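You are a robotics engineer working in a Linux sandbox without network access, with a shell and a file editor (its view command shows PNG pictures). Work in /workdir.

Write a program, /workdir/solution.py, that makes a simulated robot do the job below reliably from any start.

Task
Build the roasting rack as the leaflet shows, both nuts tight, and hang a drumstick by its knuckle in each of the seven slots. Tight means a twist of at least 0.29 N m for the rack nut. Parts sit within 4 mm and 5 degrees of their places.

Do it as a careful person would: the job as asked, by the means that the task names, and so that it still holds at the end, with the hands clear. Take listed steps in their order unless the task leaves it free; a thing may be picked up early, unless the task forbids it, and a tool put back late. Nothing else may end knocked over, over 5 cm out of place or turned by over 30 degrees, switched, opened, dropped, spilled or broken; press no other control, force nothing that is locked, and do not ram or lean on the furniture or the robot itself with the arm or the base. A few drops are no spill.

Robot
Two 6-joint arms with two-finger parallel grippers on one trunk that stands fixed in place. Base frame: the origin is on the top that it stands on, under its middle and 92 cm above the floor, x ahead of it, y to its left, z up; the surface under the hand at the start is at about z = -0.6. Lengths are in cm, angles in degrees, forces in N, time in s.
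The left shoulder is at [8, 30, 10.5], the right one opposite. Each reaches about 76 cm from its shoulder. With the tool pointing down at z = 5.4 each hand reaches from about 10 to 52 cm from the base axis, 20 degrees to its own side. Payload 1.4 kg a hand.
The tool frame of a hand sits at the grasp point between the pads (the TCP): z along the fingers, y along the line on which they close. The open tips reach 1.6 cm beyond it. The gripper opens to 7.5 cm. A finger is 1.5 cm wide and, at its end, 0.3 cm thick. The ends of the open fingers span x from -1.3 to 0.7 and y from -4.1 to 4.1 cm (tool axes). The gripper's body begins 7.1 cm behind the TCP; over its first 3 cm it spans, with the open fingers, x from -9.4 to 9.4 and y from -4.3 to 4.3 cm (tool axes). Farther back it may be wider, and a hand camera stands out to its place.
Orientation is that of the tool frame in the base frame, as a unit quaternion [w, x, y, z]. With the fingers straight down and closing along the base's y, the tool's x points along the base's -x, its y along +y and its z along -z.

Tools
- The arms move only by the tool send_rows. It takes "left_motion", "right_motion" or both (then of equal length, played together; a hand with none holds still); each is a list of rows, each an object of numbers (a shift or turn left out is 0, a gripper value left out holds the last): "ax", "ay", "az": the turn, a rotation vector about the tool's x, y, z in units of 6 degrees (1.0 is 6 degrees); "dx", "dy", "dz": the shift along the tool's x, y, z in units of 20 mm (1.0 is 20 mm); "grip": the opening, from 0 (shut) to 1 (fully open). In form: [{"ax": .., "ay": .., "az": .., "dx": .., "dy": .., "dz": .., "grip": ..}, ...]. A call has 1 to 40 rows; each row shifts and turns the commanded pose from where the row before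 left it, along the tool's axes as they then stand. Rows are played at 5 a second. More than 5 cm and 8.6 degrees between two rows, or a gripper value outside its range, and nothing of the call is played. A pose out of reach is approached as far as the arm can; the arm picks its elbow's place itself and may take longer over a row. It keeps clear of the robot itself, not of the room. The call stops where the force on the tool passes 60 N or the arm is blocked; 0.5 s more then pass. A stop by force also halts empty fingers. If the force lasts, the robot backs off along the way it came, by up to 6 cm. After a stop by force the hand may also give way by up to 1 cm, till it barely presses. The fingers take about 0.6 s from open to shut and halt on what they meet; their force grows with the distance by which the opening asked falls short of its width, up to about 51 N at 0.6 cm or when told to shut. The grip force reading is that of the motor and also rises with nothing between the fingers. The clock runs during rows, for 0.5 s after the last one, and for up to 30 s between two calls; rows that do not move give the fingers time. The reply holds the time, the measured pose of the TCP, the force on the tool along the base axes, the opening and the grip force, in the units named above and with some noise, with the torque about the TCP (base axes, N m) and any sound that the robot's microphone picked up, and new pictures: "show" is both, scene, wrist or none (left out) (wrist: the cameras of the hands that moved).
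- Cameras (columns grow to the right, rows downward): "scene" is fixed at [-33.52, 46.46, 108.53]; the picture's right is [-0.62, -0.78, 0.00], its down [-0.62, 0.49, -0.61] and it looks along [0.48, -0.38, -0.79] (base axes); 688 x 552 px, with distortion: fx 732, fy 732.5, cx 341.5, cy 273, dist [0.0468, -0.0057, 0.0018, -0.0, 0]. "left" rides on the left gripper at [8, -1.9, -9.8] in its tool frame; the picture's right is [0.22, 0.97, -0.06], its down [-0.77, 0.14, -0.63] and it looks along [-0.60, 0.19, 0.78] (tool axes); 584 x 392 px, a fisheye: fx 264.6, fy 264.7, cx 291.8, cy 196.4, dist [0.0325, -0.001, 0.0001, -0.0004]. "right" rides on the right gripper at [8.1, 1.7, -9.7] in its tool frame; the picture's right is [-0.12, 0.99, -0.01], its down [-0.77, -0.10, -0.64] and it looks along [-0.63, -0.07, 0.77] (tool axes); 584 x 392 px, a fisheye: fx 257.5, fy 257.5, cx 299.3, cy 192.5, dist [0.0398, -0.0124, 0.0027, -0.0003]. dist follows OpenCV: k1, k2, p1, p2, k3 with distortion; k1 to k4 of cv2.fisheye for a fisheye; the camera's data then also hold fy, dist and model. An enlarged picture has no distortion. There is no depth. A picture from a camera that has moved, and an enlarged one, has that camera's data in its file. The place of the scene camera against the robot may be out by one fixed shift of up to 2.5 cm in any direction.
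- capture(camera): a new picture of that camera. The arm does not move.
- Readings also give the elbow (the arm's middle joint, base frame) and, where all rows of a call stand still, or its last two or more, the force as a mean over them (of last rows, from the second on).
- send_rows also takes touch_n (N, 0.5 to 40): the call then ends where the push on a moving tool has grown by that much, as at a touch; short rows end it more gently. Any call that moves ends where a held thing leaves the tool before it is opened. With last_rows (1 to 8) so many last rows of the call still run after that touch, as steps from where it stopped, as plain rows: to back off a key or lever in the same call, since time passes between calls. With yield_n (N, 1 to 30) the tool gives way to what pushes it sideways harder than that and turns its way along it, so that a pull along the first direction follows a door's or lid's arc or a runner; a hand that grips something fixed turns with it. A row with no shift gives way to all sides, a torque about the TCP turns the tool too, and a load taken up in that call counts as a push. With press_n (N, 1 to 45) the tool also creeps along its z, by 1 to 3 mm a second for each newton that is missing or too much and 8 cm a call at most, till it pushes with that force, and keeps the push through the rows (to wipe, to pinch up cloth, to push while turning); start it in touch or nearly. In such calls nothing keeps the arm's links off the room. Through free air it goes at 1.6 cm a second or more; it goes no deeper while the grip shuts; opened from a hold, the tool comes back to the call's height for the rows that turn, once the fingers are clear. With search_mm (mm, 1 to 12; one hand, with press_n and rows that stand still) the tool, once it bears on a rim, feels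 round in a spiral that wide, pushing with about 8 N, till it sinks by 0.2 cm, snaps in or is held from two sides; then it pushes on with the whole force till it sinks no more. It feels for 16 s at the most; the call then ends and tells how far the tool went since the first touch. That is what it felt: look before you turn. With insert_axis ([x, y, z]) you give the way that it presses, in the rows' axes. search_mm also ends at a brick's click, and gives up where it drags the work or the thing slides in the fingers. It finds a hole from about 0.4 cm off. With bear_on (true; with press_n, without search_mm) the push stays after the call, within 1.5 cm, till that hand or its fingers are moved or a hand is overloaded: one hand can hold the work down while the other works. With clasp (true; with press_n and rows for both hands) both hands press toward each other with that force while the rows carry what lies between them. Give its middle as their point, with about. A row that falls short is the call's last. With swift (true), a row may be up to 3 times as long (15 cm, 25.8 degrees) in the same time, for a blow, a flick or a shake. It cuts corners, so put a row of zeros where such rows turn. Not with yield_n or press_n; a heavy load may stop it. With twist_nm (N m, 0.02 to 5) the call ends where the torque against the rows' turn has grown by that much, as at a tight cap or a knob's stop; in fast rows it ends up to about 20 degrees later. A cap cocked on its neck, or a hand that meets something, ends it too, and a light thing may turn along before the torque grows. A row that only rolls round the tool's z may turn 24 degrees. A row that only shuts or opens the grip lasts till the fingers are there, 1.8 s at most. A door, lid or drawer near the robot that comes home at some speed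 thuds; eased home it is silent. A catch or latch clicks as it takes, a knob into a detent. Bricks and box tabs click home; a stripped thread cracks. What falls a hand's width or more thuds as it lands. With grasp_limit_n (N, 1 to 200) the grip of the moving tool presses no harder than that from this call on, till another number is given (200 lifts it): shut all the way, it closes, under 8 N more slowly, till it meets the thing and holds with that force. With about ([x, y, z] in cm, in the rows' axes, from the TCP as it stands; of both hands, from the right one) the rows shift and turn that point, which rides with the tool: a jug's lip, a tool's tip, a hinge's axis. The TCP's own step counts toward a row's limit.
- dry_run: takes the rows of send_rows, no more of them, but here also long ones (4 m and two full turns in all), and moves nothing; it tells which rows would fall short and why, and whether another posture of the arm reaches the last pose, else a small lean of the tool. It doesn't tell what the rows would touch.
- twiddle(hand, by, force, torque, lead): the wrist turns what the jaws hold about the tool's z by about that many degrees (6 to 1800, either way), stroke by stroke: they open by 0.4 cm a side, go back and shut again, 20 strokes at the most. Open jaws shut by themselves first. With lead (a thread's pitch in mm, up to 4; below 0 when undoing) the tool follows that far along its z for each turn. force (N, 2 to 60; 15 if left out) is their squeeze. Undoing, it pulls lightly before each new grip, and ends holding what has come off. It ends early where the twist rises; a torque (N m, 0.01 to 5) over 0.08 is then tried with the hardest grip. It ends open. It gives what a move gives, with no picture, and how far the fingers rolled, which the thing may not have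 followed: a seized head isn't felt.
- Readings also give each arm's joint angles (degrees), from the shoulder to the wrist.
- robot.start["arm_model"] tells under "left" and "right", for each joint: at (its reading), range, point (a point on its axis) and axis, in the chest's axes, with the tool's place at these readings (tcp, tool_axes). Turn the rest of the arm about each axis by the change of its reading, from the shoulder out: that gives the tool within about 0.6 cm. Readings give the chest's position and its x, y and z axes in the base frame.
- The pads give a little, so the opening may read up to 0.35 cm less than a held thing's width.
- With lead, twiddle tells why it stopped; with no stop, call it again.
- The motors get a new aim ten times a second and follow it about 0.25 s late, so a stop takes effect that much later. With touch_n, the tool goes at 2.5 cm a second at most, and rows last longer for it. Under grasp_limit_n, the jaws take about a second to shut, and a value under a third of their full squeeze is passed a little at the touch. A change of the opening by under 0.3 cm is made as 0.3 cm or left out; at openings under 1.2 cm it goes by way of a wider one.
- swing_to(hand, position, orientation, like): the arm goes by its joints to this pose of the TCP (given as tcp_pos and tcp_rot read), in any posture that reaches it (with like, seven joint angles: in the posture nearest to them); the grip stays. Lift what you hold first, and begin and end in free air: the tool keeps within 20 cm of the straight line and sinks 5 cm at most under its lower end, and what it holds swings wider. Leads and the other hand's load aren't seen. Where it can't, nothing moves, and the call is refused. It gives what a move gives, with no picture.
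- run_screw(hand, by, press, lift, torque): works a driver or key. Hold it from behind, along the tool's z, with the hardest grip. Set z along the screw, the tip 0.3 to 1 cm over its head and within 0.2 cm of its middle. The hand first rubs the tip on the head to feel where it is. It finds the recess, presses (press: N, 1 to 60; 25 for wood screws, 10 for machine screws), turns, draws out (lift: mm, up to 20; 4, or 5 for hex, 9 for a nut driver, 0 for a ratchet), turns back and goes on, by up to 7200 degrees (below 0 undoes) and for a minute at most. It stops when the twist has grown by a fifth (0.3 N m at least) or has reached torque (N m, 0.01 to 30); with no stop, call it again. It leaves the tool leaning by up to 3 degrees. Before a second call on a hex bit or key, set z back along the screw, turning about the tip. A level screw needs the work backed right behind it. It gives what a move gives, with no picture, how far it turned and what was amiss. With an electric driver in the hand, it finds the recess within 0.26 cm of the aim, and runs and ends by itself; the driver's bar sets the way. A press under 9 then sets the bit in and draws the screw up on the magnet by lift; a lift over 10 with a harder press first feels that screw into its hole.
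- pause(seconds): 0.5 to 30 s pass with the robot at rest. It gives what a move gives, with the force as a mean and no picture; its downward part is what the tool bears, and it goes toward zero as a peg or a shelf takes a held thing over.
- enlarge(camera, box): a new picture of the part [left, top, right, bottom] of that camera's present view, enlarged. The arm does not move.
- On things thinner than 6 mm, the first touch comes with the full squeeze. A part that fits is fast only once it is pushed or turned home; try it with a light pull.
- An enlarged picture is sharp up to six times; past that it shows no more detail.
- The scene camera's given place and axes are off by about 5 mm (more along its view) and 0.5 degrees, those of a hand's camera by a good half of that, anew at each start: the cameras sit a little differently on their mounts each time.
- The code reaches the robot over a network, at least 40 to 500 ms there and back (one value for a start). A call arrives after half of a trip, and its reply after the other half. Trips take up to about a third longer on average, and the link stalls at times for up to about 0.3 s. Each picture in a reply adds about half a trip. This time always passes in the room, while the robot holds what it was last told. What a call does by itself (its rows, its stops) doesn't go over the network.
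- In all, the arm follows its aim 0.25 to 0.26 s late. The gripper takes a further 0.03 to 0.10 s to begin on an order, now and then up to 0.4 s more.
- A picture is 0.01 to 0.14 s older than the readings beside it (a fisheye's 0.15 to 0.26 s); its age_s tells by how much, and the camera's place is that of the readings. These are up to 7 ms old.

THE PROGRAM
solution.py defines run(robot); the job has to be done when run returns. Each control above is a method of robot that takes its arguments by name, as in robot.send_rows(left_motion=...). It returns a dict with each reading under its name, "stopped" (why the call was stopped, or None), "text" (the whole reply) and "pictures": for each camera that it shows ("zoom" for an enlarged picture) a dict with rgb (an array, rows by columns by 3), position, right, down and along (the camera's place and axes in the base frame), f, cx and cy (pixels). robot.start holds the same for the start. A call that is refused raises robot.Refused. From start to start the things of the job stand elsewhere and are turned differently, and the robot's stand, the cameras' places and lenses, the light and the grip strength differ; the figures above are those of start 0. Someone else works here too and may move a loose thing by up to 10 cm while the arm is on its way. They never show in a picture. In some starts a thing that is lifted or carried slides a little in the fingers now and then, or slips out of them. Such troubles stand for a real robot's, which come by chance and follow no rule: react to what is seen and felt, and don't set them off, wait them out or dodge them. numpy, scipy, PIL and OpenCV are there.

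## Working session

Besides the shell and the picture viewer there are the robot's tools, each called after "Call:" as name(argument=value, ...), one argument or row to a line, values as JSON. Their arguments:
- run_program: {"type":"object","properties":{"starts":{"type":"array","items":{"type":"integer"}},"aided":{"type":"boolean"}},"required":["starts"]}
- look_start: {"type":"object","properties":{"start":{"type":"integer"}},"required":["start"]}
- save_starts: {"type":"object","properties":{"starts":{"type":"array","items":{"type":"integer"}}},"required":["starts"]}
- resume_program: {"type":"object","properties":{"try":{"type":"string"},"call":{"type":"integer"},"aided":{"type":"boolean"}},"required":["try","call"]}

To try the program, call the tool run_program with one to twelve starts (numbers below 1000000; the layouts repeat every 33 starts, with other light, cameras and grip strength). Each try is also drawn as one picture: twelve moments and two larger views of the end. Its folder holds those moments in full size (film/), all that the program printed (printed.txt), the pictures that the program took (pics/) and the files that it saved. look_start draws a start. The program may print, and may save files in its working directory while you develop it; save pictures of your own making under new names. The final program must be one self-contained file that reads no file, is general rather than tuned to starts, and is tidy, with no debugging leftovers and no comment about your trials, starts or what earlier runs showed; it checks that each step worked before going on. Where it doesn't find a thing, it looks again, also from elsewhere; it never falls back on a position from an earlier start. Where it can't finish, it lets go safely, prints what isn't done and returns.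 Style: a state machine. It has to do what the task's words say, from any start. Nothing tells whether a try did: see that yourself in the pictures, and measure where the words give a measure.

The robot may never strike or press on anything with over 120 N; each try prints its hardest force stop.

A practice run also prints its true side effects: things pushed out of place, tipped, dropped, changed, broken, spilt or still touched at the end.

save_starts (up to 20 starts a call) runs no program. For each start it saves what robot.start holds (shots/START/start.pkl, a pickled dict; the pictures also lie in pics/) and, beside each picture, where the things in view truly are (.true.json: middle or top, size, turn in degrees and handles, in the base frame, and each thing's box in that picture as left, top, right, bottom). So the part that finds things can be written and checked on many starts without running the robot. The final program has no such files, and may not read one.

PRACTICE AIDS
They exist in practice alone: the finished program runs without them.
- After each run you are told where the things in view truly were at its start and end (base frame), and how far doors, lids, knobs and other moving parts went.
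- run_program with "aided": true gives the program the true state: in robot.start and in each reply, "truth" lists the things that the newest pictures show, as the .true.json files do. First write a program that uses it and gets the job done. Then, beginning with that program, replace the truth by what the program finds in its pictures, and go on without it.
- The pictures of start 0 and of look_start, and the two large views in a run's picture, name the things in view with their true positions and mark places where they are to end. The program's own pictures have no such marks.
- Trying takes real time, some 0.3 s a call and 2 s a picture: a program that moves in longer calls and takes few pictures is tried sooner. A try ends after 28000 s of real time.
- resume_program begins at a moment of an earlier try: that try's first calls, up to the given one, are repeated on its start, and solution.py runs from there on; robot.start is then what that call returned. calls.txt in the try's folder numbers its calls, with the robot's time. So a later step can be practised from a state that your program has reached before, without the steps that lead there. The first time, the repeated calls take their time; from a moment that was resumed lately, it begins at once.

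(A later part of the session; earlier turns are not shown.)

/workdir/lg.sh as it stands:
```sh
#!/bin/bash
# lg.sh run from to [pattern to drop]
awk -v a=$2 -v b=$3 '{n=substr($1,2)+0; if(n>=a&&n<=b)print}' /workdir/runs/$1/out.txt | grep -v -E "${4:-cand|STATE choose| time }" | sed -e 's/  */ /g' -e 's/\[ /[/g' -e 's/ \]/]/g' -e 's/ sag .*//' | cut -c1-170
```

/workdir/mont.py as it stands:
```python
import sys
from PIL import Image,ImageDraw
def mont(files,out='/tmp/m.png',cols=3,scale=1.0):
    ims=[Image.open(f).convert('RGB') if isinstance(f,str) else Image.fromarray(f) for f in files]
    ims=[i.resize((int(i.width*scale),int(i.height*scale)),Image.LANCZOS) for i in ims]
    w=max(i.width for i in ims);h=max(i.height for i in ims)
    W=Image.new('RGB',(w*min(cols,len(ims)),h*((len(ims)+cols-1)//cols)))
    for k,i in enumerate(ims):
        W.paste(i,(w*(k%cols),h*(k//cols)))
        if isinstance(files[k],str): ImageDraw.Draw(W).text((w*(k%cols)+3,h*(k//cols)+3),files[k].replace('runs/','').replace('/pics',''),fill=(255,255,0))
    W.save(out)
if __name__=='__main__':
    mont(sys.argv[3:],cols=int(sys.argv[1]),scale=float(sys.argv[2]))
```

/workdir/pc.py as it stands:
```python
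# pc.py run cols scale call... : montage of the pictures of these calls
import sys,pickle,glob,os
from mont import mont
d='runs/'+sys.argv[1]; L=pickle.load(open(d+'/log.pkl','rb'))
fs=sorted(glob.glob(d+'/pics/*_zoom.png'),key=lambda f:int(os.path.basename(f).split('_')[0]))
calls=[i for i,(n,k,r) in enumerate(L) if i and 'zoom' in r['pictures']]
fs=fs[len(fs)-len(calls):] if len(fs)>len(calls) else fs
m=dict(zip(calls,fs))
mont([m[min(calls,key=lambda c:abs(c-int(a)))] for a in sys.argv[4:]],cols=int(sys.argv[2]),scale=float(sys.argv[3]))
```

```bash
cd /workdir && cat > fv.py <<'E'
# fv.py run cols scale fitnumbers... : last panel of these fit overlays (append w for the first panel)
import sys,numpy as np
from PIL import Image,ImageDraw
from mont import mont
ims=[]
for n in sys.argv[4:]:
    im=Image.open('/workdir/runs/%s/fit%03d.jpg'%(sys.argv[1],int(n.rstrip('w'))))
    im=im.crop((0,0,584,584) if n[-1]=='w' else (im.width-584,0,im.width,584)); ImageDraw.Draw(im).text((4,4),n,fill=(255,255,0),font_size=24); ims.append(np.array(im))
mont(ims,cols=int(sys.argv[2]),scale=float(sys.argv[3]))
E
python fv.py 024_start45 3 0.9 1 2 4 5 8 24
```

```text
(no output)
```

View /tmp/m.png

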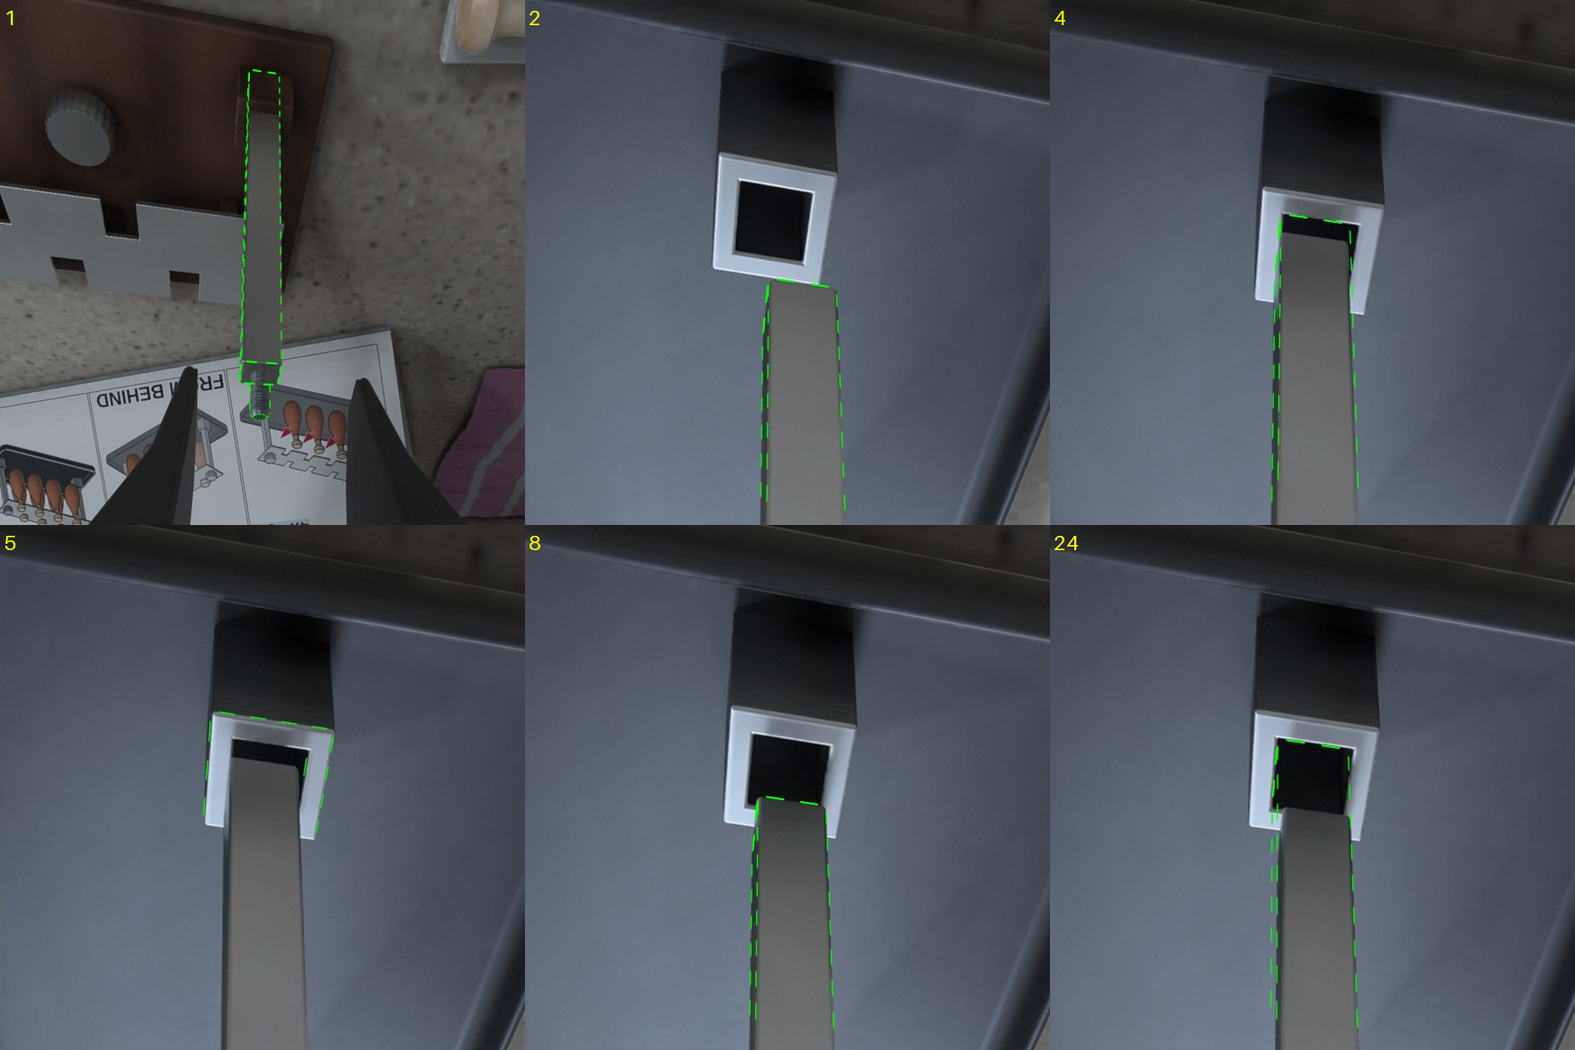

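```bash
cd /workdir && sed -n 1,135p src/cam.py
```

```text
# ----------------------------------------------------------------- pictures
def zoom_box(lens, centre, half):
    """Box of the fisheye picture whose enlargement shows the square of that centre and half width (tangents)."""
    rows, cols = lens["rgb"].shape[:2]
    middle, focal = np.array([lens["cx"], lens["cy"]]), np.array([lens["f"], lens["fy"]])
    angles = np.linspace(0, 1.45, 200)
    radii = angles * (1 + sum(k * angles ** (2 * i + 2) for i, k in enumerate(lens["dist"])))

    def box(p):
        return np.r_[p[:2], np.minimum(p[:2] + p[2:], [cols, rows])]

    def misfit(p):
        b = box(p)
        d = (np.array([(u, v) for u in np.linspace(b[0], b[2], 3) for v in np.linspace(b[1], b[3], 3)]) - middle) / focal
        r = np.linalg.norm(d, axis=1) + 1e-9
        t = d * (np.tan(np.interp(r, radii, angles)) / r)[:, None]
        lo, hi = t.min(0), t.max(0)
        return np.r_[(lo + hi) / 2 - centre, (hi - lo).max() / 2 - half, 0.03 * ((hi - lo) / 2 - half)]

    guess = middle + focal * unit(centre) * np.interp(math.atan(norm(centre)), angles, radii)
    guess = np.clip(guess, 30, [cols - 30, rows - 30])
    fit = optimize.least_squares(misfit, np.r_[guess - 25, 50, 50], max_nfev=30,
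                                 bounds=([0, 0, 20, 20], [cols - 20, rows - 20, cols, rows]))
    return [int(round(v)) for v in box(fit.x)]


def camera_pose(picture):
    axes = np.c_[picture["right"], picture["down"], picture["along"]]
    return pose(Rotation.from_matrix(axes).as_matrix(), picture["position"])


def blur(image, sigma):
    return cv2.GaussianBlur(image, (0, 0), sigma)


def sample(image, uv):
    """Bilinear values of an image at pixel places of any shape."""
    flat = np.asarray(uv, np.float32).reshape(-1, 2)
    padded = np.zeros((math.ceil(len(flat) / 512 + 1e-6) * 512, 2), np.float32)
    padded[:len(flat)] = flat
    out = cv2.remap(image, padded.reshape(-1, 512, 2), None, cv2.INTER_LINEAR, borderMode=cv2.BORDER_REPLICATE)
    return out.reshape(len(padded), -1)[:len(flat)].reshape(np.shape(uv)[:-1] + image.shape[2:])


def grid(lo, hi, step, z):
    """Points of a level raster, indexed [y, x]."""
    x, y = np.meshgrid(np.arange(lo[0], hi[0], step), np.arange(lo[1], hi[1], step))
    return np.stack([x, y, np.full_like(x, z)], -1)


FINGER_CORNERS = np.array([(0.8, 0, 1.8), (0.8, 0.35, 1.8), (-0.8, 0, 1.8), (-0.8, 0.35, 1.8), (-9, 0, -4.8), (-9, 3.5, -4.8),
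                           (0.9, 0, -6.5), (0.9, 2.6, -6.0)])


class View:
    """An enlarged picture of a hand camera, with the arm's angles and the camera's pose."""

    def __init__(self, picture, hand, q, opening):
        self.rgb, self.hand, self.q, self.opening = np.ascontiguousarray(picture["rgb"], np.uint8), hand, q, opening
        self.f, self.centre = picture["f"], np.array([picture["cx"], picture["cy"]])
        self.T = self.tool = self.play = self.free = None
        self.doubt, self.cache = 0.15, {}

    @property
    def eye(self):
        return self.T[:3, 3]

    def tones(self):
        return np.log(self.rgb.astype(np.float32) + 12)

    def colours(self):
        """Brightness, red against green, and yellow against blue."""
        return self.tones() @ np.array([[0.2, 1.2, 0.4], [0.25, -1.2, 0.4], [0.15, 0, -0.8]], np.float32)

    def slopes(self, uv, sigma):
        """The colours' slopes to the right and downward at pixel places, over about sigma pixels."""
        level = int(np.clip(round(math.log2(max(sigma, 1) / 1.2)), 0, 4))
        if level not in self.cache:
            image = blur(self.colours(), 1.2 * 2 ** level)[::2 ** level, ::2 ** level]
            self.cache[level] = [cv2.Sobel(image, cv2.CV_32F, *d, scale=0.45) for d in ((1, 0), (0, 1))]
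        return np.concatenate([sample(s, uv / 2 ** level) for s in self.cache[level]], -1)

    def project(self, points):
        c = (points - self.eye) @ self.T[:3, :3]
        return c[..., :2] / np.maximum(c[..., 2:], 1e-2) * self.f + self.centre

    def magnification(self, points):
        return self.f / np.maximum((points - self.eye) @ self.T[:3, 2], 1.0)

    def inside(self, uv, border=2):
        return ((uv > border) & (uv < np.array(self.rgb.shape[1::-1]) - 1 - border)).all(-1)

    def hide(self, corners):
        """Rule out the part of the picture that a thing with these corners covers."""
        if self.free is None:
            self.free = np.ones(self.rgb.shape[:2], np.uint8)
            for side in (-1, 1):
                self.hide(apply(self.tool, (FINGER_CORNERS + Y * self.opening / 2) * (1, side, 1)))
        corners = corners[(corners - self.eye) @ self.T[:3, 2] > 1]
        if len(corners):
            cv2.fillConvexPoly(self.free, cv2.convexHull(self.project(corners).astype(np.int32)), 0)

    def without(self, covers):
        """A copy of the view in which these things are ruled out too."""
        self.hide(np.zeros((0, 3)))
        view = copy.copy(self)
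        view.free = self.free.copy()
        for corners in covers:
            view.hide(corners)
        return view

    def shows(self, points):
        """Whether points fall in the picture, clear of the hand's own fingers and of all else that hides them."""
        self.hide(np.zeros((0, 3)))
        uv = self.project(points)
        return self.inside(uv) & (sample(self.free, uv) > 0)

    def rays(self, uv):
        t = (np.asarray(uv, float) - self.centre) / self.f
        return np.concatenate([t, np.ones_like(t[..., :1])], -1) @ self.T[:3, :3].T

    def on_level(self, uv, z):
        r = self.rays(uv)
        return self.eye + r * (z - self.eye[2]) / r[..., 2:]


# -------------------------------------------------------------- calibration
LINK_MASSES = ((1, 1.47, (0, 0, 13.2)), (2, 0.98, (12.2, 0, 5.4)), (3, 0.47, (0, 0, -5.8)),
               (4, 0.4, (0, 0, -3.6)), (5, 0.7, (0, 0, -7)))
# An arm's errors: six joint offsets, four sags under weight, two plays, the camera's turn and shift on its mount,
# and the shift of the arm's foot against the counter, whose top is the plane z = 0 of all that follows.
ERROR_MEAN = np.r_[np.zeros(6), 0.06, 0.06, 0.22, 0.38, 0.23, 0.08, np.zeros(8), 0.5]
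ERROR_SPREAD = np.r_[1.5, 0.7, 1.0, 2, 2, 3, 0.02, 0.03, 0.1, 0.3, 0.08, 0.08, [0.3] * 3, 0.4, 0.3, 0.4, [0.3] * 3]
```

```bash
cd /workdir && ./lg.sh 024_start49 55 190 | cut -c1-120 | head -70
```

```text
[57] adopt post [32.35 -30.37 0.82] [0. 0. 1.] 0.49 0.78
[57] adopt post [34.81 -5.57 0.84] [0. 0. 1.] 0.44 0.71
[57] adopt nut [32.88 -19.37 0.66] [-0. -0. 1.] 0.59 0.87
[57] adopt nut [34.27 -14.25 0.7] [0. 0. 1.] 0.54 0.85
[57] STATE stand_post
[57] fetch post [32.35 -30.37 0.82] right 0.97 z [0.34 -0.03 -0.94]
[61] fit1 post [32.58 -30.38 0.83] d [0.23 -0.01 0.01] [0. 0.02 0.97] sup 0.72 0.50 127 L
[64] miss [0.04 0.07 0.03] [0.8 0.5 1.5]
[65] open -0.03 56.90
[69] fit2 post [22.57 -4.65 5.75] d [0.02 -0.01 -0.] [-0.07 0.21 0.03] sup 0.80 0.53 93 LL
[69] fit3 tray [20.91 -17. 0.] d [0. 0.02 0.] [0. 0. -0.01] sup 1.00 0.72 34 LL
[76] fit4 post [21.96 -4.04 3.58] d [0.02 -0.01 -0.] [-0.05 0.26 0.03] sup 0.88 0.62 95 LL
[76] fit5 tray [20.91 -17.01 0.] d [-0. -0. 0.] [0. 0. 0.01] sup 1.00 0.70 30 LL
[76] above [0.05 -0.06 0.34]
[77] below [0.06 0.01 -1.14] [2.7 0.8 0.5]
[78] home [0.13 0.01 -0.2] [-0.1 -1.1 8.2]
[83] fit6 standing post [21.89 -3.99 0.47] d [-0.01 -0.02 -0.01] [-0.08 0.04 0.22] sup 0.93 0.59 96 L
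[83] STATE stand_post
[83] fetch post [34.81 -5.57 0.84] left 0.83 z [-0.1 -0.86 -0.5]
[88] fit7 post [34.63 -4.88 0.83] d [-0.19 0.69 -0.01] [0.01 0. 3.] sup 0.59 0.34 95 -
[88] TROUBLE stand_post the post is not where it was
[88] STATE recover
[88] STATE search
[98] adopt post [48.42 28.08 1.06] [0. -0. 1.] 0.36 0.62
[98] STATE stand_post
[98] TROUBLE stand_post no hand can move the post
[98] STATE recover
[98] STATE search
[106] STATE search
[117] adopt post [5. -41.56 0.91] [0.41 0.91 -0.03] 0.40 0.58
[117] STATE stand_post
[117] TROUBLE stand_post no hand can move the post
[117] STATE recover
[117] STATE stand_post
[117] TROUBLE stand_post no hand can move the post
[117] STATE recover
[117] STATE stand_post
[117] TROUBLE stand_post no hand can move the post
[117] STATE recover
[117] STATE search
[121] STATE search
[128] STATE search
[135] STATE search
[145] STATE search
[156] adopt post [34.86 -0.2 0.85] [-0. 0. 1.] 0.43 0.72
[156] STATE stand_post
[156] fetch post [34.86 -0.2 0.85] left 1.41 z [-0.02 -0.87 -0.5]
[161] fit8 post [34.79 -0.65 0.85] d [-0.07 -0.45 -0.] [-0.01 0.01 -2.17] sup 0.62 0.34 95 -
[165] miss [0.07 -0.02 0.02] [2.5 -0.6 1.1]
[166] open -0.06 57.10
[170] fit9 post [19.95 -29.09 5.47] d [-0.02 0.05 -0.03] [-0.07 0.02 0.26] sup 0.71 0.43 86 LL
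[170] fit10 tray [20.92 -16.64 -0.] d [0.03 0.37 -0.] [-0. 0. 0.06] sup 0.50 0.30 46 LL
[170] TROUBLE stand_post the tray is not where it was
[170] STATE recover
[171] STATE check
[184] fit11 tray [20.92 -17.03 -0.] d [0.01 -0.03 -0.] [0. -0. -0.02] sup 0.87 0.69 242 LLLLLLLL
[184] fit12 standing post [21.92 -4.01 0.49] d [-0.01 -0.01 0.01] [0.08 -0.06 -0.44] sup 0.83 0.52 346 LLLLL
[184] seen post -12.10 [-12.09 -0. 0.45]
[184] STATE stand_post
[189] fit13 post [20.39 -28.04 4.47] d [0.01 0.04 -0.01] [0.07 -0.08 0.04] sup 0.67 0.40 83 LL
[189] fit14 tray [20.9 -16.99 -0.] d [-0. 0.04 -0.] [0. -0. 0.08] sup 0.94 0.55 18 LL
```

```bash
cd /workdir && python jq.py 024_start49 83 118; ./lg.sh 024_start49 190 240 | cut -c1-120; python pc.py 024_start49 4 0.65 87 88 91 94 97 160 169 188
```

```text
84 l 1 q -0.8 -19.5 83.4 85.5 0.8 -0.1 | c-q 0.8 -0.5 0.6 0.5 -0.8 0.1 | p 27.0 29.9 28.6 | F 0 -1 1 tz 0.01 op 4.30 G4.3 
85 r 17 q -16.2 -19.6 84.6 85.2 0.7 0.7 | c-q -0.3 -0.7 -0.4 0.5 -0.4 -0.5 | p 26.2 -35.7 28.1 | F 1 0 -2 tz 0.06 op 4.33  
86 l 19 q -29.4 9.2 101.5 36.7 -52.6 -44.2 | c-q -0.1 0.3 0.2 -0.8 -0.9 -0.2 | p 34.7 0.8 15.1 | F -2 1 -0 tz 0.08 op 4.30  
89 l 13 q -52.6 12.6 71.4 74.1 -12.5 -102.0 | c-q 0.1 0.4 -1.1 1.1 0.2 -0.7 | p 31.7 -2.6 22.3 | F -2 2 -2 tz 0.01 op 4.30  
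92 l 26 q -41.6 -1.1 91.1 54.2 -3.8 59.5 | c-q 0.4 -0.4 -0.2 -0.1 0.5 0.5 | p 31.2 1.1 22.3 | F -1 0 -0 tz -0.03 op 4.30  
95 l 12 q -0.5 -19.9 84.9 85.5 0.3 0.6 | c-q 0.5 -0.1 -0.9 0.5 -0.3 -0.6 | p 26.7 29.9 28.1 | F -0 -0 -2 tz 0.07 op 4.30  
96 r 19 q -2.4 27.1 78.7 84.7 43.6 -35.3 | c-q 0.0 0.8 -0.7 0.7 0.7 -0.1 | p 39.0 -18.1 16.4 | F -2 0 0 tz 0.01 op 4.33  
99 r 16 q -15.9 -19.9 84.3 85.3 0.7 -0.6 | c-q -0.6 -0.5 -0.1 0.4 -0.4 0.8 | p 26.1 -35.5 28.3 | F 1 1 -0 tz -0.04 op 4.33  
100 l 17 q -17.5 -4.5 91.2 72.2 -2.3 -67.6 | c-q -0.1 0.4 0.2 -0.5 0.3 -0.3 | p 36.8 23.9 21.1 | F 0 0 -0 tz -0.01 op 4.30  
103 l 17 q -0.8 -19.8 84.9 85.3 0.1 -0.1 | c-q 0.8 -0.2 -0.9 0.7 -0.1 0.1 | p 26.8 29.8 28.1 | F -0 -1 -1 tz -0.04 op 4.30  
104 r 34 q 49.9 43.3 39.4 61.1 22.2 116.0 | c-q 0.5 -0.6 2.0 -0.9 0.3 0.2 | p 42.3 17.3 20.4 | F -4 -5 -3 tz -0.01 op 4.33  
107 r 37 q -16.3 -19.6 84.3 85.3 0.5 -0.2 | c-q -0.2 -0.8 -0.1 0.4 -0.2 0.5 | p 26.2 -35.7 28.3 | F 0 -2 2 tz 0.04 op 4.33  
108 l 22 q -37.6 -24.1 105.9 69.0 -24.6 -104.4 | c-q 0.3 -0.2 0.5 -0.4 -0.9 -1.0 | p 25.9 10.9 23.4 | F 0 -0 1 tz 0.03 op 4.30  
111 l 12 q -81.6 2.8 86.0 83.8 26.0 -15.0 | c-q -0.0 0.5 -0.8 0.5 0.5 0.2 | p 18.1 5.3 21.2 | F 1 3 -2 tz -0.02 op 4.30  
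114 l 16 q -0.8 -19.8 84.3 85.6 0.8 -0.1 | c-q 0.8 -0.2 -0.3 0.4 -0.8 0.1 | p 26.8 29.9 28.3 | F 1 -1 -0 tz -0.02 op 4.30  
115 r 18 q 16.1 23.3 80.8 81.5 35.3 -48.6 | c-q 0.4 0.2 -0.3 0.1 0.6 -0.5 | p 34.2 -9.0 15.9 | F -3 -1 -0 tz 0.02 op 4.33  
118 r 15 q -16.6 -20.0 85.1 85.0 1.0 0.4 | c-q 0.1 -0.3 -0.9 0.7 -0.7 -0.2 | p 26.0 -35.7 28.1 | F 0 1 -2 tz -0.01 op 4.33  
[196] fit15 post [19.67 -28.56 2.86] d [0.01 0.05 -0.02] [0.03 0.16 0.07] sup 0.80 0.45 85 --
[196] fit16 tray [20.5 -17.55 0.] d [-0.31 -0.57 0.01] [-0. -0. 0.4] sup 1.00 0.50 13 --
[196] above [0.06 2.03 -0.39]
[202] fit17 post [19.35 -29.37 2.88] d [0.03 0.04 -0.02] [0.02 0.56 0.15] sup 0.66 0.44 85 --
[202] fit18 tray [20.34 -17.54 0.] d [-0.15 0.01 0.] [-0. -0. 0.04] sup 0.86 0.43 14 --
[202] above [-0.11 1.2 -0.36]
[208] fit19 post [19.14 -29.35 2.68] d [0.26 0.03 -0.07] [0.08 1.33 0.02] sup 0.69 0.43 86 --
[208] fit20 tray [20.35 -17.52 0.] d [0.01 0.02 0.] [-0. -0. -0.] sup 0.59 0.30 17 --
[208] TROUBLE stand_post the tray is not where it was
[208] STATE recover
[210] STATE check
[223] fit21 tray [20.65 -18.22 0.] d [0.3 -0.68 -0.] [-0. 0. -0.81] sup 0.83 0.68 228 LLLLLLLL
[223] fit22 standing post [21.72 -5.17 0.49] d [0.02 0.02 0.] [0.09 0.06 -0.12] sup 0.84 0.55 424 LLLLL
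[223] seen post -12.10 [-12.13 -0. 0.45]
[223] STATE stand_post
[228] fit23 post [18.84 -31.9 6.64] d [0.03 0.06 -0.03] [0.06 0.42 0.15] sup 0.77 0.51 101 --
[228] fit24 tray [20.77 -18.26 0.] d [0.14 -0.04 0.] [-0. 0. 0.07] sup 0.89 0.57 46 --
[235] fit25 post [19.3 -32.67 5.41] d [0.03 0.08 -0.03] [0.07 0.49 0.19] sup 0.80 0.51 99 --
[235] fit26 tray [20.89 -17.93 0.] d [0.16 0.33 -0.] [0. 0. 0.14] sup 0.83 0.55 46 --
[235] above [-0.58 -1.7 2.16]
```

View /tmp/m.png

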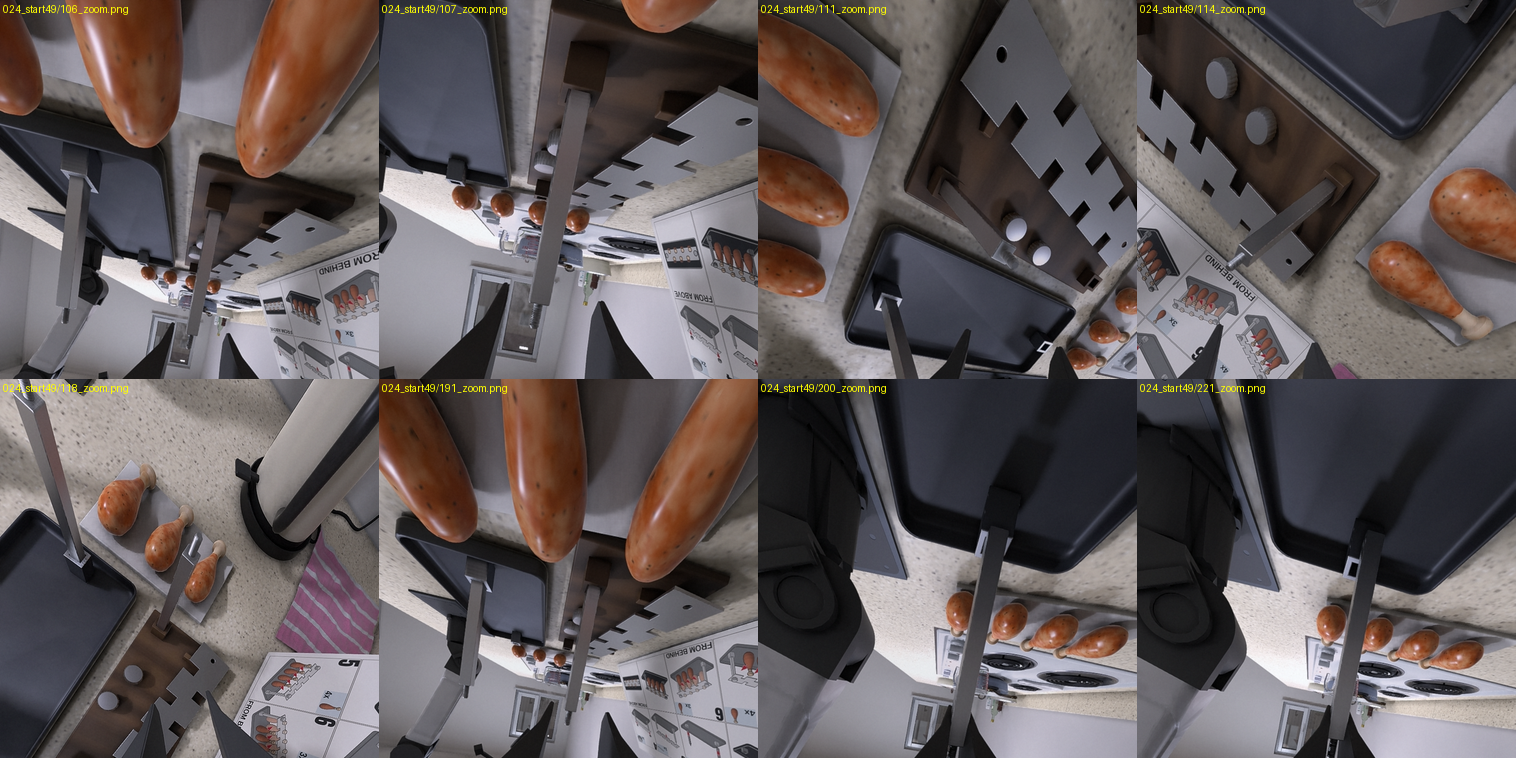

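```bash
cd /workdir && ./lg.sh 024_start33 150 440 'cand|STATE choose| time |above' | cut -c1-170 | head -70
```

```text
[150] shift [19.94 3.88 2.24] [0. -0. 1.]
[152] fit21 rail [20.21 4.1 5.76] d [0.02 0.03 -0.06] [-0.18 0.91 0.25] sup 0.96 0.71 124 L
[157] fit22 rail [19.95 3.56 2.03] d [0.03 -0.08 -0.03] [-0.11 -0.14 -0.2] sup 1.00 0.78 153 L
[157] STATE lay_rail
[157] rail merit 0.81
[157] fetch rail [19.95 3.56 2.03] right 0.81 z [0.42 0.49 -0.76]
[162] fit23 rail [19.72 3.54 2.05] d [-0.23 -0.02 0.02] [0.08 0.02 -0.28] sup 0.96 0.66 177 -
[164] fit24 rail [19.69 3.51 2.06] d [-0.04 -0.03 0.02] [0.09 0.03 -0.02] sup 0.96 0.67 161 -
[169] miss [0.05 0. 0.04] [-0.1 0.3 1.3]
[170] open -0.06 51.00
[174] fit25 rail [19.89 3.79 17.13] d [-0.04 -0.01 0.02] [-0.25 0.15 0.29] sup 0.87 0.51 271 LL
[174] fit26 frame [19.92 3.87 -0.01] d [-0.02 -0.01 -0.01] [0. -0. 0.04] sup 0.74 0.46 410 LL
[181] fit27 rail [19.88 3.9 15.46] d [-0.04 -0.04 0.03] [-0.16 0.17 0.32] sup 0.89 0.52 274 LL
[181] fit28 frame [19.92 3.86 -0.01] d [-0. -0. -0.] [0. 0. -0.02] sup 0.75 0.48 353 LL
[182] below [-0.01 0.12 -1.15 -0.06 0.11 -1.14] [0.9 2.7 0.2]
[183] home [0.21 -0.14 -0.05 0.17 -0.14 -0.06] [0.5 1.1 4.7]
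[188] fit29 rail [20.05 3.9 13.83] d [0.13 0.04 -0.04] [-0.17 0.3 -0.52] sup 0.79 0.46 179 L
[188] rail [-0.03 0.13 14.2] [-0.31 -0.14 -0.52]
[188] STATE fit_nut
[188] fetch nut [36.43 0.11 0.5] right 1.60 z [0.04 0.26 -0.97]
[192] fit30 nut [36.45 0.57 0.51] d [0.02 0.46 0.01] [0. -0. 0.] sup 0.85 0.44 40 L
[198] miss [-0.08 -0.04 -0.08] [-0.3 -0.7 0.7]
[199] open -2.53 38.80
[199] TROUBLE fit_nut the fingers have missed the nut
[199] STATE recover
[201] STATE fit_nut
[201] fetch nut [35.13 6.03 0.53] right 1.60 z [0.06 0.25 -0.97]
[205] fit31 nut [35.3 6.24 0.54] d [0.17 0.21 0.01] [0. -0. -0.] sup 0.93 0.49 40 L
[208] miss [-0.02 -0. 0.03] [1. 0.6 -0.2]
[209] open -0.09 21.70
[210] stroke -130 -310 0.26
[213] fit32 nut [21.03 -7.29 16.83] d [0.09 0. 0.07] [0.04 -0.75 -0.01] sup 0.97 0.61 36 LL
[216] fit33 nut [21.08 -7.7 17.18] d [0.06 0. 0.05] [0.02 -0.68 -0.01] sup 0.83 0.46 35 LL
[216] fit34 rail [19.99 3.95 13.82] d [0.07 0.09 -0.01] [-0.19 -0.2 0.03] sup 0.77 0.43 345 LLLL
[216] fit35 stud [20.82 -7.88 0.42] d [-0.07 -0.03 0.] [0. -0. 0.] sup 0.83 0.45 84 LL
[217] fit36 nut [21.07 -7.69 17.18] d [0.06 0. 0.05] [0.03 -0.7 -0.01] sup 0.91 0.48 22 LL
[217] fit37 stud [20.81 -7.91 0.42] d [-0. -0.02 -0.] [0. 0. -0.] sup 0.86 0.43 42 L
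[220] fit38 nut [20.62 -7.92 15.51] d [0.07 -0.01 0.05] [0.04 -0.7 -0.01] sup 0.87 0.47 38 LL
[226] fit39 nut [20.71 -7.77 15.37] d [0.04 0.01 0.04] [0.02 -0.65 -0.01] sup 0.94 0.49 35 LL
[231] fit40 nut [20.77 -7.86 15.44] d [0.07 -0.01 0.06] [0.03 -0.59 -0.01] sup 0.92 0.49 36 LL
[232] below [0. 0.07 -0.71] [0.7 1.4 0.1]
[237] fit41 nut [20.86 -7.88 14.36] d [0.09 -0.02 -0.03] [0. -0. -0.] sup 0.88 0.44 76 LL
[241] fast 2.47 [-0.9 -1.9 0.1] [0.12 0.01 0.08]
[245] fit42 nut [20.88 -7.91 14.33] d [0.03 -0.03 -0.03] [0. 0. -0.] sup 0.84 0.44 76 LL
[247] fast 2.47 [0.3 -3.5 0.3] [0.06 0.05 0.07]
[251] fit43 nut [20.89 -7.94 14.3] d [0.01 -0.03 -0.02] [0. -0. -0.] sup 0.84 0.45 76 LL
[254] fast 2.47 [0.2 -2.8 0.1] [0.1 0. 0.07]
[258] fit44 nut [20.96 -7.98 14.25] d [0.07 -0.04 -0.03] [0. -0. -0.] sup 0.82 0.44 76 LL
[261] fast 2.47 [0.7 -1.1 2.9] [-0.02 0. 0.05]
[265] fit45 nut [20.8 -7.94 14.23] d [-0.16 0.04 -0.] [0. -0. -0.] sup 0.93 0.48 76 LL
[268] fast 2.44 [-0.4 -1.7 0.2] [-0.03 0.03 0.08]
[272] fit46 nut [20.84 -7.92 14.14] d [0.05 0.01 -0.05] [0. -0. -0.] sup 0.84 0.40 76 LL
[275] fast 2.47 [-1.8 -1. -0.3] [0.04 -0.07 0.06]
[279] fit47 nut [20.89 -7.9 14.12] d [0.05 0.02 -0.04] [0. -0. -0.] sup 0.83 0.43 76 LL
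[281] fast 2.47 [0.4 -1.4 0.6] [0.02 0. 0.07]
[285] fit48 nut [21.01 -7.96 14.03] d [0.12 -0.06 -0.08] [0. -0. -0.] sup 0.79 0.40 76 LL
[287] fast 2.44 [-0.2 -1.9 1.3] [0.04 -0.01 0.06]
[291] fit49 nut [20.86 -7.94 14.03] d [-0.15 0.02 -0.03] [0. -0. -0.] sup 0.83 0.42 76 LL
[301] wrench 5.00 [-0.01 -0.01 -0.05 -0.01 0.01 0. 0.04 0.02] 0.06 2.39 [-1. -2.5 14.7]
[306] fit50 nut [20.89 -8.07 13.96] d [0.03 -0.13 -0.07] [0. -0. -0.] sup 0.79 0.41 76 LL
[317] wrench 5.50 [-0.01 0. -0.05 -0.02 -0.03 0. 0. -0.05] 0.06 2.39 [-0.8 -3. 15.4]
[322] fit51 nut [20.92 -7.99 13.95] d [0.03 0.08 -0.04] [0. -0. -0.] sup 0.84 0.41 76 LL
[332] wrench 6.00 [-0.02 0.01 0. -0.02 0. 0.05 0.01 -0.05] 0.06 2.39 [0. -1.9 14.6]
[337] fit52 nut [20.88 -8.01 13.92] d [-0.04 -0.01 -0.03] [0. 0. -0.] sup 0.82 0.41 76 LL
[347] wrench 6.50 [0. 0. 0. -0.05 -0.02 -0.02 0.03 -0.01] 0.06 2.39 [0.5 -1. 13.7]
[352] fit53 nut [20.92 -7.91 13.87] d [0.04 0.09 -0.04] [-0. 0. -0.] sup 0.80 0.41 76 LL
[363] wrench 7.00 [-0.06 -0.02 0.03 0.02 0. 0.03 -0.02 -0.02] 0.06 2.39 [-0.9 -1.7 15.2]
[368] fit54 nut [20.93 -8.12 13.8] d [0.01 -0.21 -0.06] [0. -0. -0.] sup 0.91 0.41 76 LL
[383] wrench 7.50 [-0.03 -0. 0. 0.01 0.16 0.24 0.28 0.35 0.33 0.21 0.23 0.25] 0.06 2.37 [-1. -1.5 13.3]
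[388] fit55 nut [21.27 -7.16 13.64] d [0.34 0.96 -0.21] [0. 0. 0.] sup 0.89 0.45 56 LL
```

```bash
cd /workdir && ./lg.sh 024_start33 388 541 'cand|STATE choose| time |above' | cut -c1-170 | head -24; python jq.py 024_start33 374 420 | cut -d'|' -f1,4 | cut -c1-120;  python pc.py 024_start33 4 0.65 191 192 203 204 368 388 161 163
```

```text
[388] fit55 nut [21.27 -7.16 13.64] d [0.34 0.96 -0.21] [0. 0. 0.] sup 0.89 0.45 56 LL
[397] wrench 8.00 [0.17 0.28 0.37 0.31 0.3 0.33] 0.06 2.39 [1.2 -1.3 16.3]
[402] fit56 nut [21.57 -6.76 13.88] d [0.3 0.4 0.02] [-0. 0. 0.] sup 0.26 0.13 76 LL
[402] TROUBLE fit_nut the nut is not where it was
[402] STATE recover
[403] STATE check
[416] fit57 rail [19.45 4.1 13.81] d [-0.54 0.15 -0.] [0.03 -0.01 -1.37] sup 0.11 0.08 1006 LLLLLLLL
[416] STATE search
[426] STATE search
[437] adopt tray [29.34 3.77 -0.] [-0. -0. 1.] 0.35 0.55
[437] STATE fit_nut
[437] stroke -80 -260 0.26
[441] fit58 nut [21.31 -4.85 13.78] d [-0.72 -0.15 -0.09] [-0. -0. 0.] sup 0.72 0.33 80 LL
[446] fit59 nut [21.38 -4.92 13.8] d [0.07 -0.06 -0.06] [-0. -0. 0.] sup 0.80 0.39 76 LL
[456] wrench 8.50 [0.39 0.3 0.31 0.32 0.3] 0.06 2.47 [0.6 -1.5 20.]
[461] fit60 nut [21.07 -4.61 13.96] d [-0.31 0.31 0.09] [-0. -0. -0.] sup 0.26 0.12 76 LL
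[461] TROUBLE fit_nut the nut is not where it was
[461] STATE recover
[462] STATE check
[475] fit61 rail [29.73 4.26 13.83] d [0.38 0.49 0.] [0.12 -0.24 0.54] sup 0.10 0.07 794 LLLLLLLL
[475] STATE search
[485] STATE search
[496] STATE search
[507] STATE search
374 r 2 q 55.2 -8.1 105.4 65.8 7.9 18.9 | F -1 -1 15 tz 0.06 op 2.37  
375 r 2 q 55.8 -8.4 105.7 64.8 1.3 -4.8 | F 0 -2 16 tz 0.07 op 2.37  
376 r 2 q 55.9 -7.9 105.1 66.5 -4.5 -26.9 | F -1 -1 15 tz 0.22 op 2.37  
377 r 2 q 56.1 -7.8 105.0 67.2 -6.4 -34.1 | F -1 -3 15 tz 0.30 op 2.37  
378 r 2 q 56.1 -7.4 104.6 68.1 -7.5 -38.7 | F -1 -2 15 tz 0.34 op 2.37  
379 r 2 q 56.1 -7.2 104.4 68.5 -8.3 -42.2 | F -1 -2 13 tz 0.41 op 2.37  
380 r 2 q 56.1 -7.1 104.3 69.0 -9.0 -45.6 | F -1 -2 12 tz 0.39 op 2.37  
381 r 2 q 56.2 -6.6 103.8 69.5 -9.6 -49.2 | F -1 -3 12 tz 0.27 op 2.37  
382 r 2 q 56.3 -6.2 103.4 70.6 -11.0 -55.4 | F -0 -2 12 tz 0.29 op 2.37  
383 r 2 q 56.3 -5.7 103.0 71.5 -11.8 -60.8 | F -1 -2 13 tz 0.31 op 2.37  
384 r 1 q 56.3 -5.9 102.9 71.4 -11.8 -60.3 | F -2 1 2 tz 0.06 op 2.37  
385 r 1 q 56.3 -5.9 102.9 71.4 -11.8 -60.3 | F -1 0 0 tz 0.04 op 4.47 G4.5 
386 r 13 q 54.5 -0.6 97.3 83.4 18.1 91.9 | F -3 -2 -3 tz 0.00 op 4.47  
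389 r 1 q 54.8 1.2 95.6 82.4 18.2 89.8 | F 1 -1 0 tz 0.06 op 4.47  
390 r 1 q 54.8 1.1 95.7 82.3 18.1 89.3 | F 0 -1 -1 tz 0.01 op 2.37 G0.0 
391 r 6 q 54.9 -3.0 100.1 79.2 18.0 89.1 | F 0 -0 19 tz 0.06 op 2.37  
392 r 2 q 55.0 -4.2 101.6 71.2 16.7 65.5 | F 1 1 18 tz 0.23 op 2.39  
393 r 2 q 54.9 -4.8 102.4 68.5 16.1 58.5 | F 1 -1 18 tz 0.34 op 2.39  
394 r 2 q 54.9 -5.0 102.7 67.7 15.7 55.6 | F 0 -1 16 tz 0.43 op 2.39  
395 r 2 q 54.9 -5.1 102.8 66.7 15.2 52.2 | F 0 -1 18 tz 0.37 op 2.39  
396 r 2 q 55.0 -5.2 103.0 65.8 14.6 49.1 | F 1 -1 17 tz 0.36 op 2.39  
397 r 2 q 55.1 -5.4 103.2 64.9 13.9 46.2 | F 1 -1 16 tz 0.39 op 2.39  
398 r 1 q 55.0 -5.5 103.1 65.0 14.2 46.4 | F -0 1 1 tz 0.11 op 2.39  
399 r 1 q 55.2 -5.5 103.0 64.9 14.0 46.2 | F 0 -0 -2 tz 0.00 op 4.50 G4.5 
400 r 18 q 54.5 1.0 95.7 82.0 17.4 89.1 | F -2 -2 -2 tz -0.03 op 4.50  
403 r 6 q 54.8 -0.3 88.0 87.3 16.7 88.0 | F -0 -2 -3 tz 0.01 op 4.50  
404 r 22 q 0.2 -19.6 84.3 86.3 0.5 0.5 | F -1 1 -2 tz 0.02 op 4.50  
405 l 8 q -38.3 -30.4 96.6 85.8 1.7 70.0 | F 2 -0 3 tz -0.06 op 5.15  
408 l 7 q -14.3 -4.8 96.3 85.7 -23.3 58.1 | F -2 -1 -1 tz 0.02 op 5.15  
411 l 9 q -71.2 -0.3 81.1 70.5 16.4 80.6 | F 0 2 -3 tz -0.04 op 5.15  
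414 l 8 q -47.1 13.9 68.6 79.6 -12.2 87.4 | F -4 3 -4 tz 0.00 op 5.15  
417 l 8 q -15.0 5.3 96.4 82.4 -21.0 91.8 | F 4 -1 2 tz 0.00 op 5.15  
420 l 15 q -38.9 -30.6 110.6 69.5 -15.3 40.2 | F 0 -1 1 tz 0.04 op 5.15  
```

View /tmp/m.png

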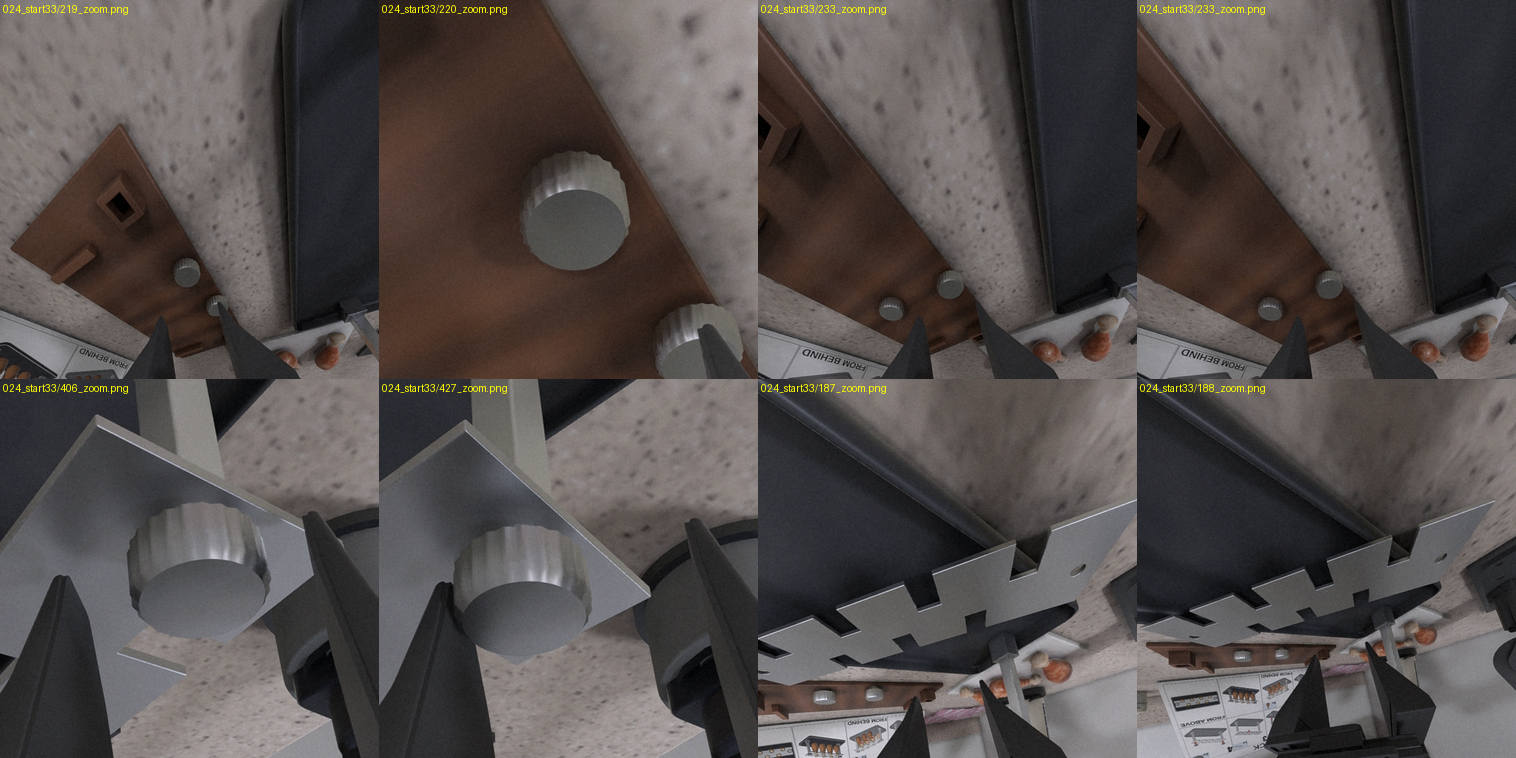

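```bash
cd /workdir && for r in runs/024_*; do echo $r; grep -h wrench $r/out.txt | python -c "
import sys,re
for l in sys.stdin:
    m=re.match(r'\[(\d+)\] wrench (\S+) \[(.*?)\] (\S+) (\S+) \[(.*)\]',l); t=[float(x) for x in m[3].split()]
    if max(t)>.12: print(' ',m[1],m[2],' '.join('%d'%round(100*x) for x in t),'| idle',m[4],'op',m[5],'Fz',m[6].split()[-1])
"; done; for r in runs/023_*; do echo $r; grep -h wrench $r/out.txt | sed -e 's/  */ /g' | grep -E "0\.[2-5]" | cut -c1-150 | head -7; done
```

```text
runs/024_start33
  383 7.50 -3 0 0 1 16 24 28 35 33 21 23 25 | idle 0.06 op 2.37 Fz 13.3
  397 8.00 17 28 37 31 30 33 | idle 0.06 op 2.39 Fz 16.3
  456 8.50 39 30 31 32 30 | idle 0.06 op 2.47 Fz 20.
runs/024_start35
  398 6.75 -1 6 15 28 35 34 40 42 | idle 0.05 op 2.38 Fz 20.4
  581 7.00 -1 5 18 26 34 42 39 | idle 0.04 op 2.37 Fz 11.7
runs/024_start42
  363 7.03 -1 28 23 28 28 32 30 29 33 | idle 0.08 op 2.58 Fz 11.5
  379 7.33 27 17 -2 26 32 12 10 11 | idle 0.08 op 2.60 Fz 14.8
  392 7.64 36 33 33 26 21 | idle 0.08 op 2.65 Fz 18.
  406 7.94 46 33 28 20 12 | idle 0.08 op 2.65 Fz 20.1
runs/024_start45
runs/024_start49
runs/024_start56
  331 5.78 4 -2 17 36 33 38 44 | idle 0.06 op 2.64 Fz 18.7
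  458 5.67 -1 1 -1 -2 4 25 27 38 44 | idle 0.06 op 2.68 Fz 17.4
runs/024_start58
  326 6.67 -1 3 7 27 37 35 42 42 | idle 0.06 op 2.32 Fz 15.
  505 6.67 2 3 11 7 9 23 28 35 34 41 43 | idle 0.06 op 2.32 Fz 12.1
runs/024_start65
  378 6.00 3 0 -1 35 32 41 35 45 55 | idle 0.06 op 2.58 Fz 20.4
  519 5.78 2 -1 0 6 17 13 14 | idle 0.06 op 2.58 Fz 17.6
  531 6.14 1 7 34 39 49 | idle 0.06 op 2.58 Fz 11.6
runs/023_start1
runs/023_start10
[303] wrench -310.00 [ 0.01 0.01 -0.01 0.02 0.07 -0. 0.05] 0.06 2.26 [-1.3 -1.2 15.6] [-0.92 -0.22 -1.65]
[317] wrench -310.00 [-0.03 0. 0.01 0. 0.01 0.02 0.06] 0.06 2.30 [-0.6 0.2 19. ] [-0.42 -0.27 -1.74]
[331] wrench -310.00 [-0.02 0. 0. 0. 0.02 0.08 0.24 0.21] 0.06 2.30 [-1.1 -1.4 14.1] [-0.55 -0.21 -1.6 ]
[342] wrench -177.00 [0.49 0.55] 0.06 2.26 [-1.4 -3.1 20.9] [-0.45 0.44 -2.34]
[471] wrench -390.00 [ 0.04 0.05 0.05 0.03 0.06 0. -0.01] 0.06 2.26 [-1.1 2. 10. ] [-0.77 0.23 -1.46]
[487] wrench -390.00 [-0.03 0.02 0.06 0.05 0. 0.04 0.05] 0.06 2.15 [0.3 2.2 9.4] [-0.37 0.93 -1.68]
[523] wrench -400.00 [ 0.04 0.03 0.01 -0.03 0.02 -0.01 0.03] 0.07 0.00 [-2.8 2.5 20.6] [ 0.33 0.31 -2.67]
runs/023_start2
[411] wrench -300.00 [ 0. -0.02 0.03] 0.06 2.42 [-2.5 -0.9 20.2] [-1.34 -0.17 -1.51]
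[458] wrench -300.00 [0.02 0. 0.04] 0.06 2.39 [-3.9 -0.3 21.2] [-1.35 -0.05 -1.56]
[471] wrench -288.40 [0.04 0.28 0.28 0.42 0.41] 0.07 2.43 [-2.9 -1.7 19.3] [-1.05 -0.05 -1.63]
[642] wrench -260.00 [0.01 0. 0.02 0. 0.03] 0.07 2.36 [-3.3 -1.9 10.8] [-1.34 0.24 -1.57]
[655] wrench -260.00 [0. 0.05 0.03 0.04 0.11] 0.07 2.39 [-3.7 -2.1 11.4] [-1.24 0.27 -1.66]
[664] wrench -175.80 [0.23 0.29 0.38 0.41] 0.07 2.42 [ 1.1 -3.8 12.7] [-1. 0.27 -1.48]
runs/023_start4
[358] wrench -214.20 [0.06 0.32 0.38 0.37 0.42] 0.06 2.39 [-1.3 -1.8 13.6] [-0.57 0.04 -1.68]
[459] wrench -380.00 [ 0.01 0. 0.04 0.01 -0.03 0.01] 0.06 2.45 [-1.6 2.7 11. ] [-0.43 -0.22 -1.71]
[470] wrench -380.00 [ 0.02 -0.01 -0.01 0.02 -0.04 0. ] 0.05 2.39 [-1.8 2.7 12.1] [-0.45 -0.19 -1.68]
[482] wrench -380.00 [ 0. -0.01 0.04 0.02 0. -0.05] 0.05 2.41 [-1.9 2.5 10.4] [-0.33 -0.14 -1.64]
[496] wrench -380.00 [-0.02 0. 0.02 0.01 0.04 0. ] 0.05 2.45 [-0.9 2.4 12.5] [-0.29 -0.22 -1.74]
[507] wrench -380.00 [ 0. -0.02 0.03 0.01 -0.02 0.02] 0.05 2.39 [-2.3 2.3 7.7] [-0.28 -0.19 -1.64]
[522] wrench -372.20 [ 0.01 0.02 0.06 0.15 0.12 0.26 0.29 0.23 0.15 -0.05] 0.05 2.39 [-1.4 1.6 10.3] [-0.38 -0.19 -1.43]
runs/023_start6
[305] wrench -330.00 [-0.02 -0.02 -0.01 -0.01 0.02 0.01 0. ] 0.06 2.37 [-1.6 -1.4 17.5] [-0.64 -0.44 -1.68]
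[317] wrench -330.00 [-0.02 -0.04 -0.01 -0.01 0.01 0.01 -0.03] 0.06 2.37 [-2.6 -1.9 16.2] [-0.68 -0.31 -1.52]
[329] wrench -330.00 [-0.02 -0.01 -0.03 0.02 0.04 -0.01 0.03] 0.06 2.37 [-2.3 -1.4 17.5] [-0.61 -0.38 -1.6 ]
[344] wrench -330.00 [ 0. -0.03 0.01 0.02 0.02 -0.01 0.02] 0.06 2.38 [-2.2 -1.8 18.7] [-0.7 -0.41 -1.62]
[358] wrench -253.70 [0. 0.14 0.24 0.34 0.35 0.36 0.41 0.48] 0.06 2.38 [-2.6 -2.5 16.5] [-0.31 -0.01 -1.73]
[782] wrench -290.00 [0. 0.01 0.02 0.04 0. 0.01] 0.07 2.37 [-2.5 0.2 7.9] [-1.39 0.31 -1.6 ]
[793] wrench -290.00 [0. 0.04 0.03 0.01 0.04 0.02] 0.08 2.34 [-1.8 0.5 8.3] [-1.28 0.32 -1.68]
runs/023_start7
[310] wrench -300.00 [-0.05 0. -0.01 0.02 -0.01] 0.06 2.62 [-2.9 0.3 18.3] [-1.08 0.02 -1.23]
[367] wrench -282.05 [0.03 0.01 0.27 0.34 0.35 0.45] 0.06 2.62 [-3. -0.3 16.7] [-1. 0.25 -1.22]
[490] wrench -270.00 [-0.07 -0.02 0. 0. 0. 0.05] 0.07 2.67 [-1.9 0.9 9.9] [-0.72 0.2 -1.73]
[506] wrench -267.25 [-0.01 0. 0.02 0. 0.18 0.27 0.34 0.38 0.43] 0.07 2.62 [-2.7 -1.3 9.4] [-0.74 0.28 -1.69]
```

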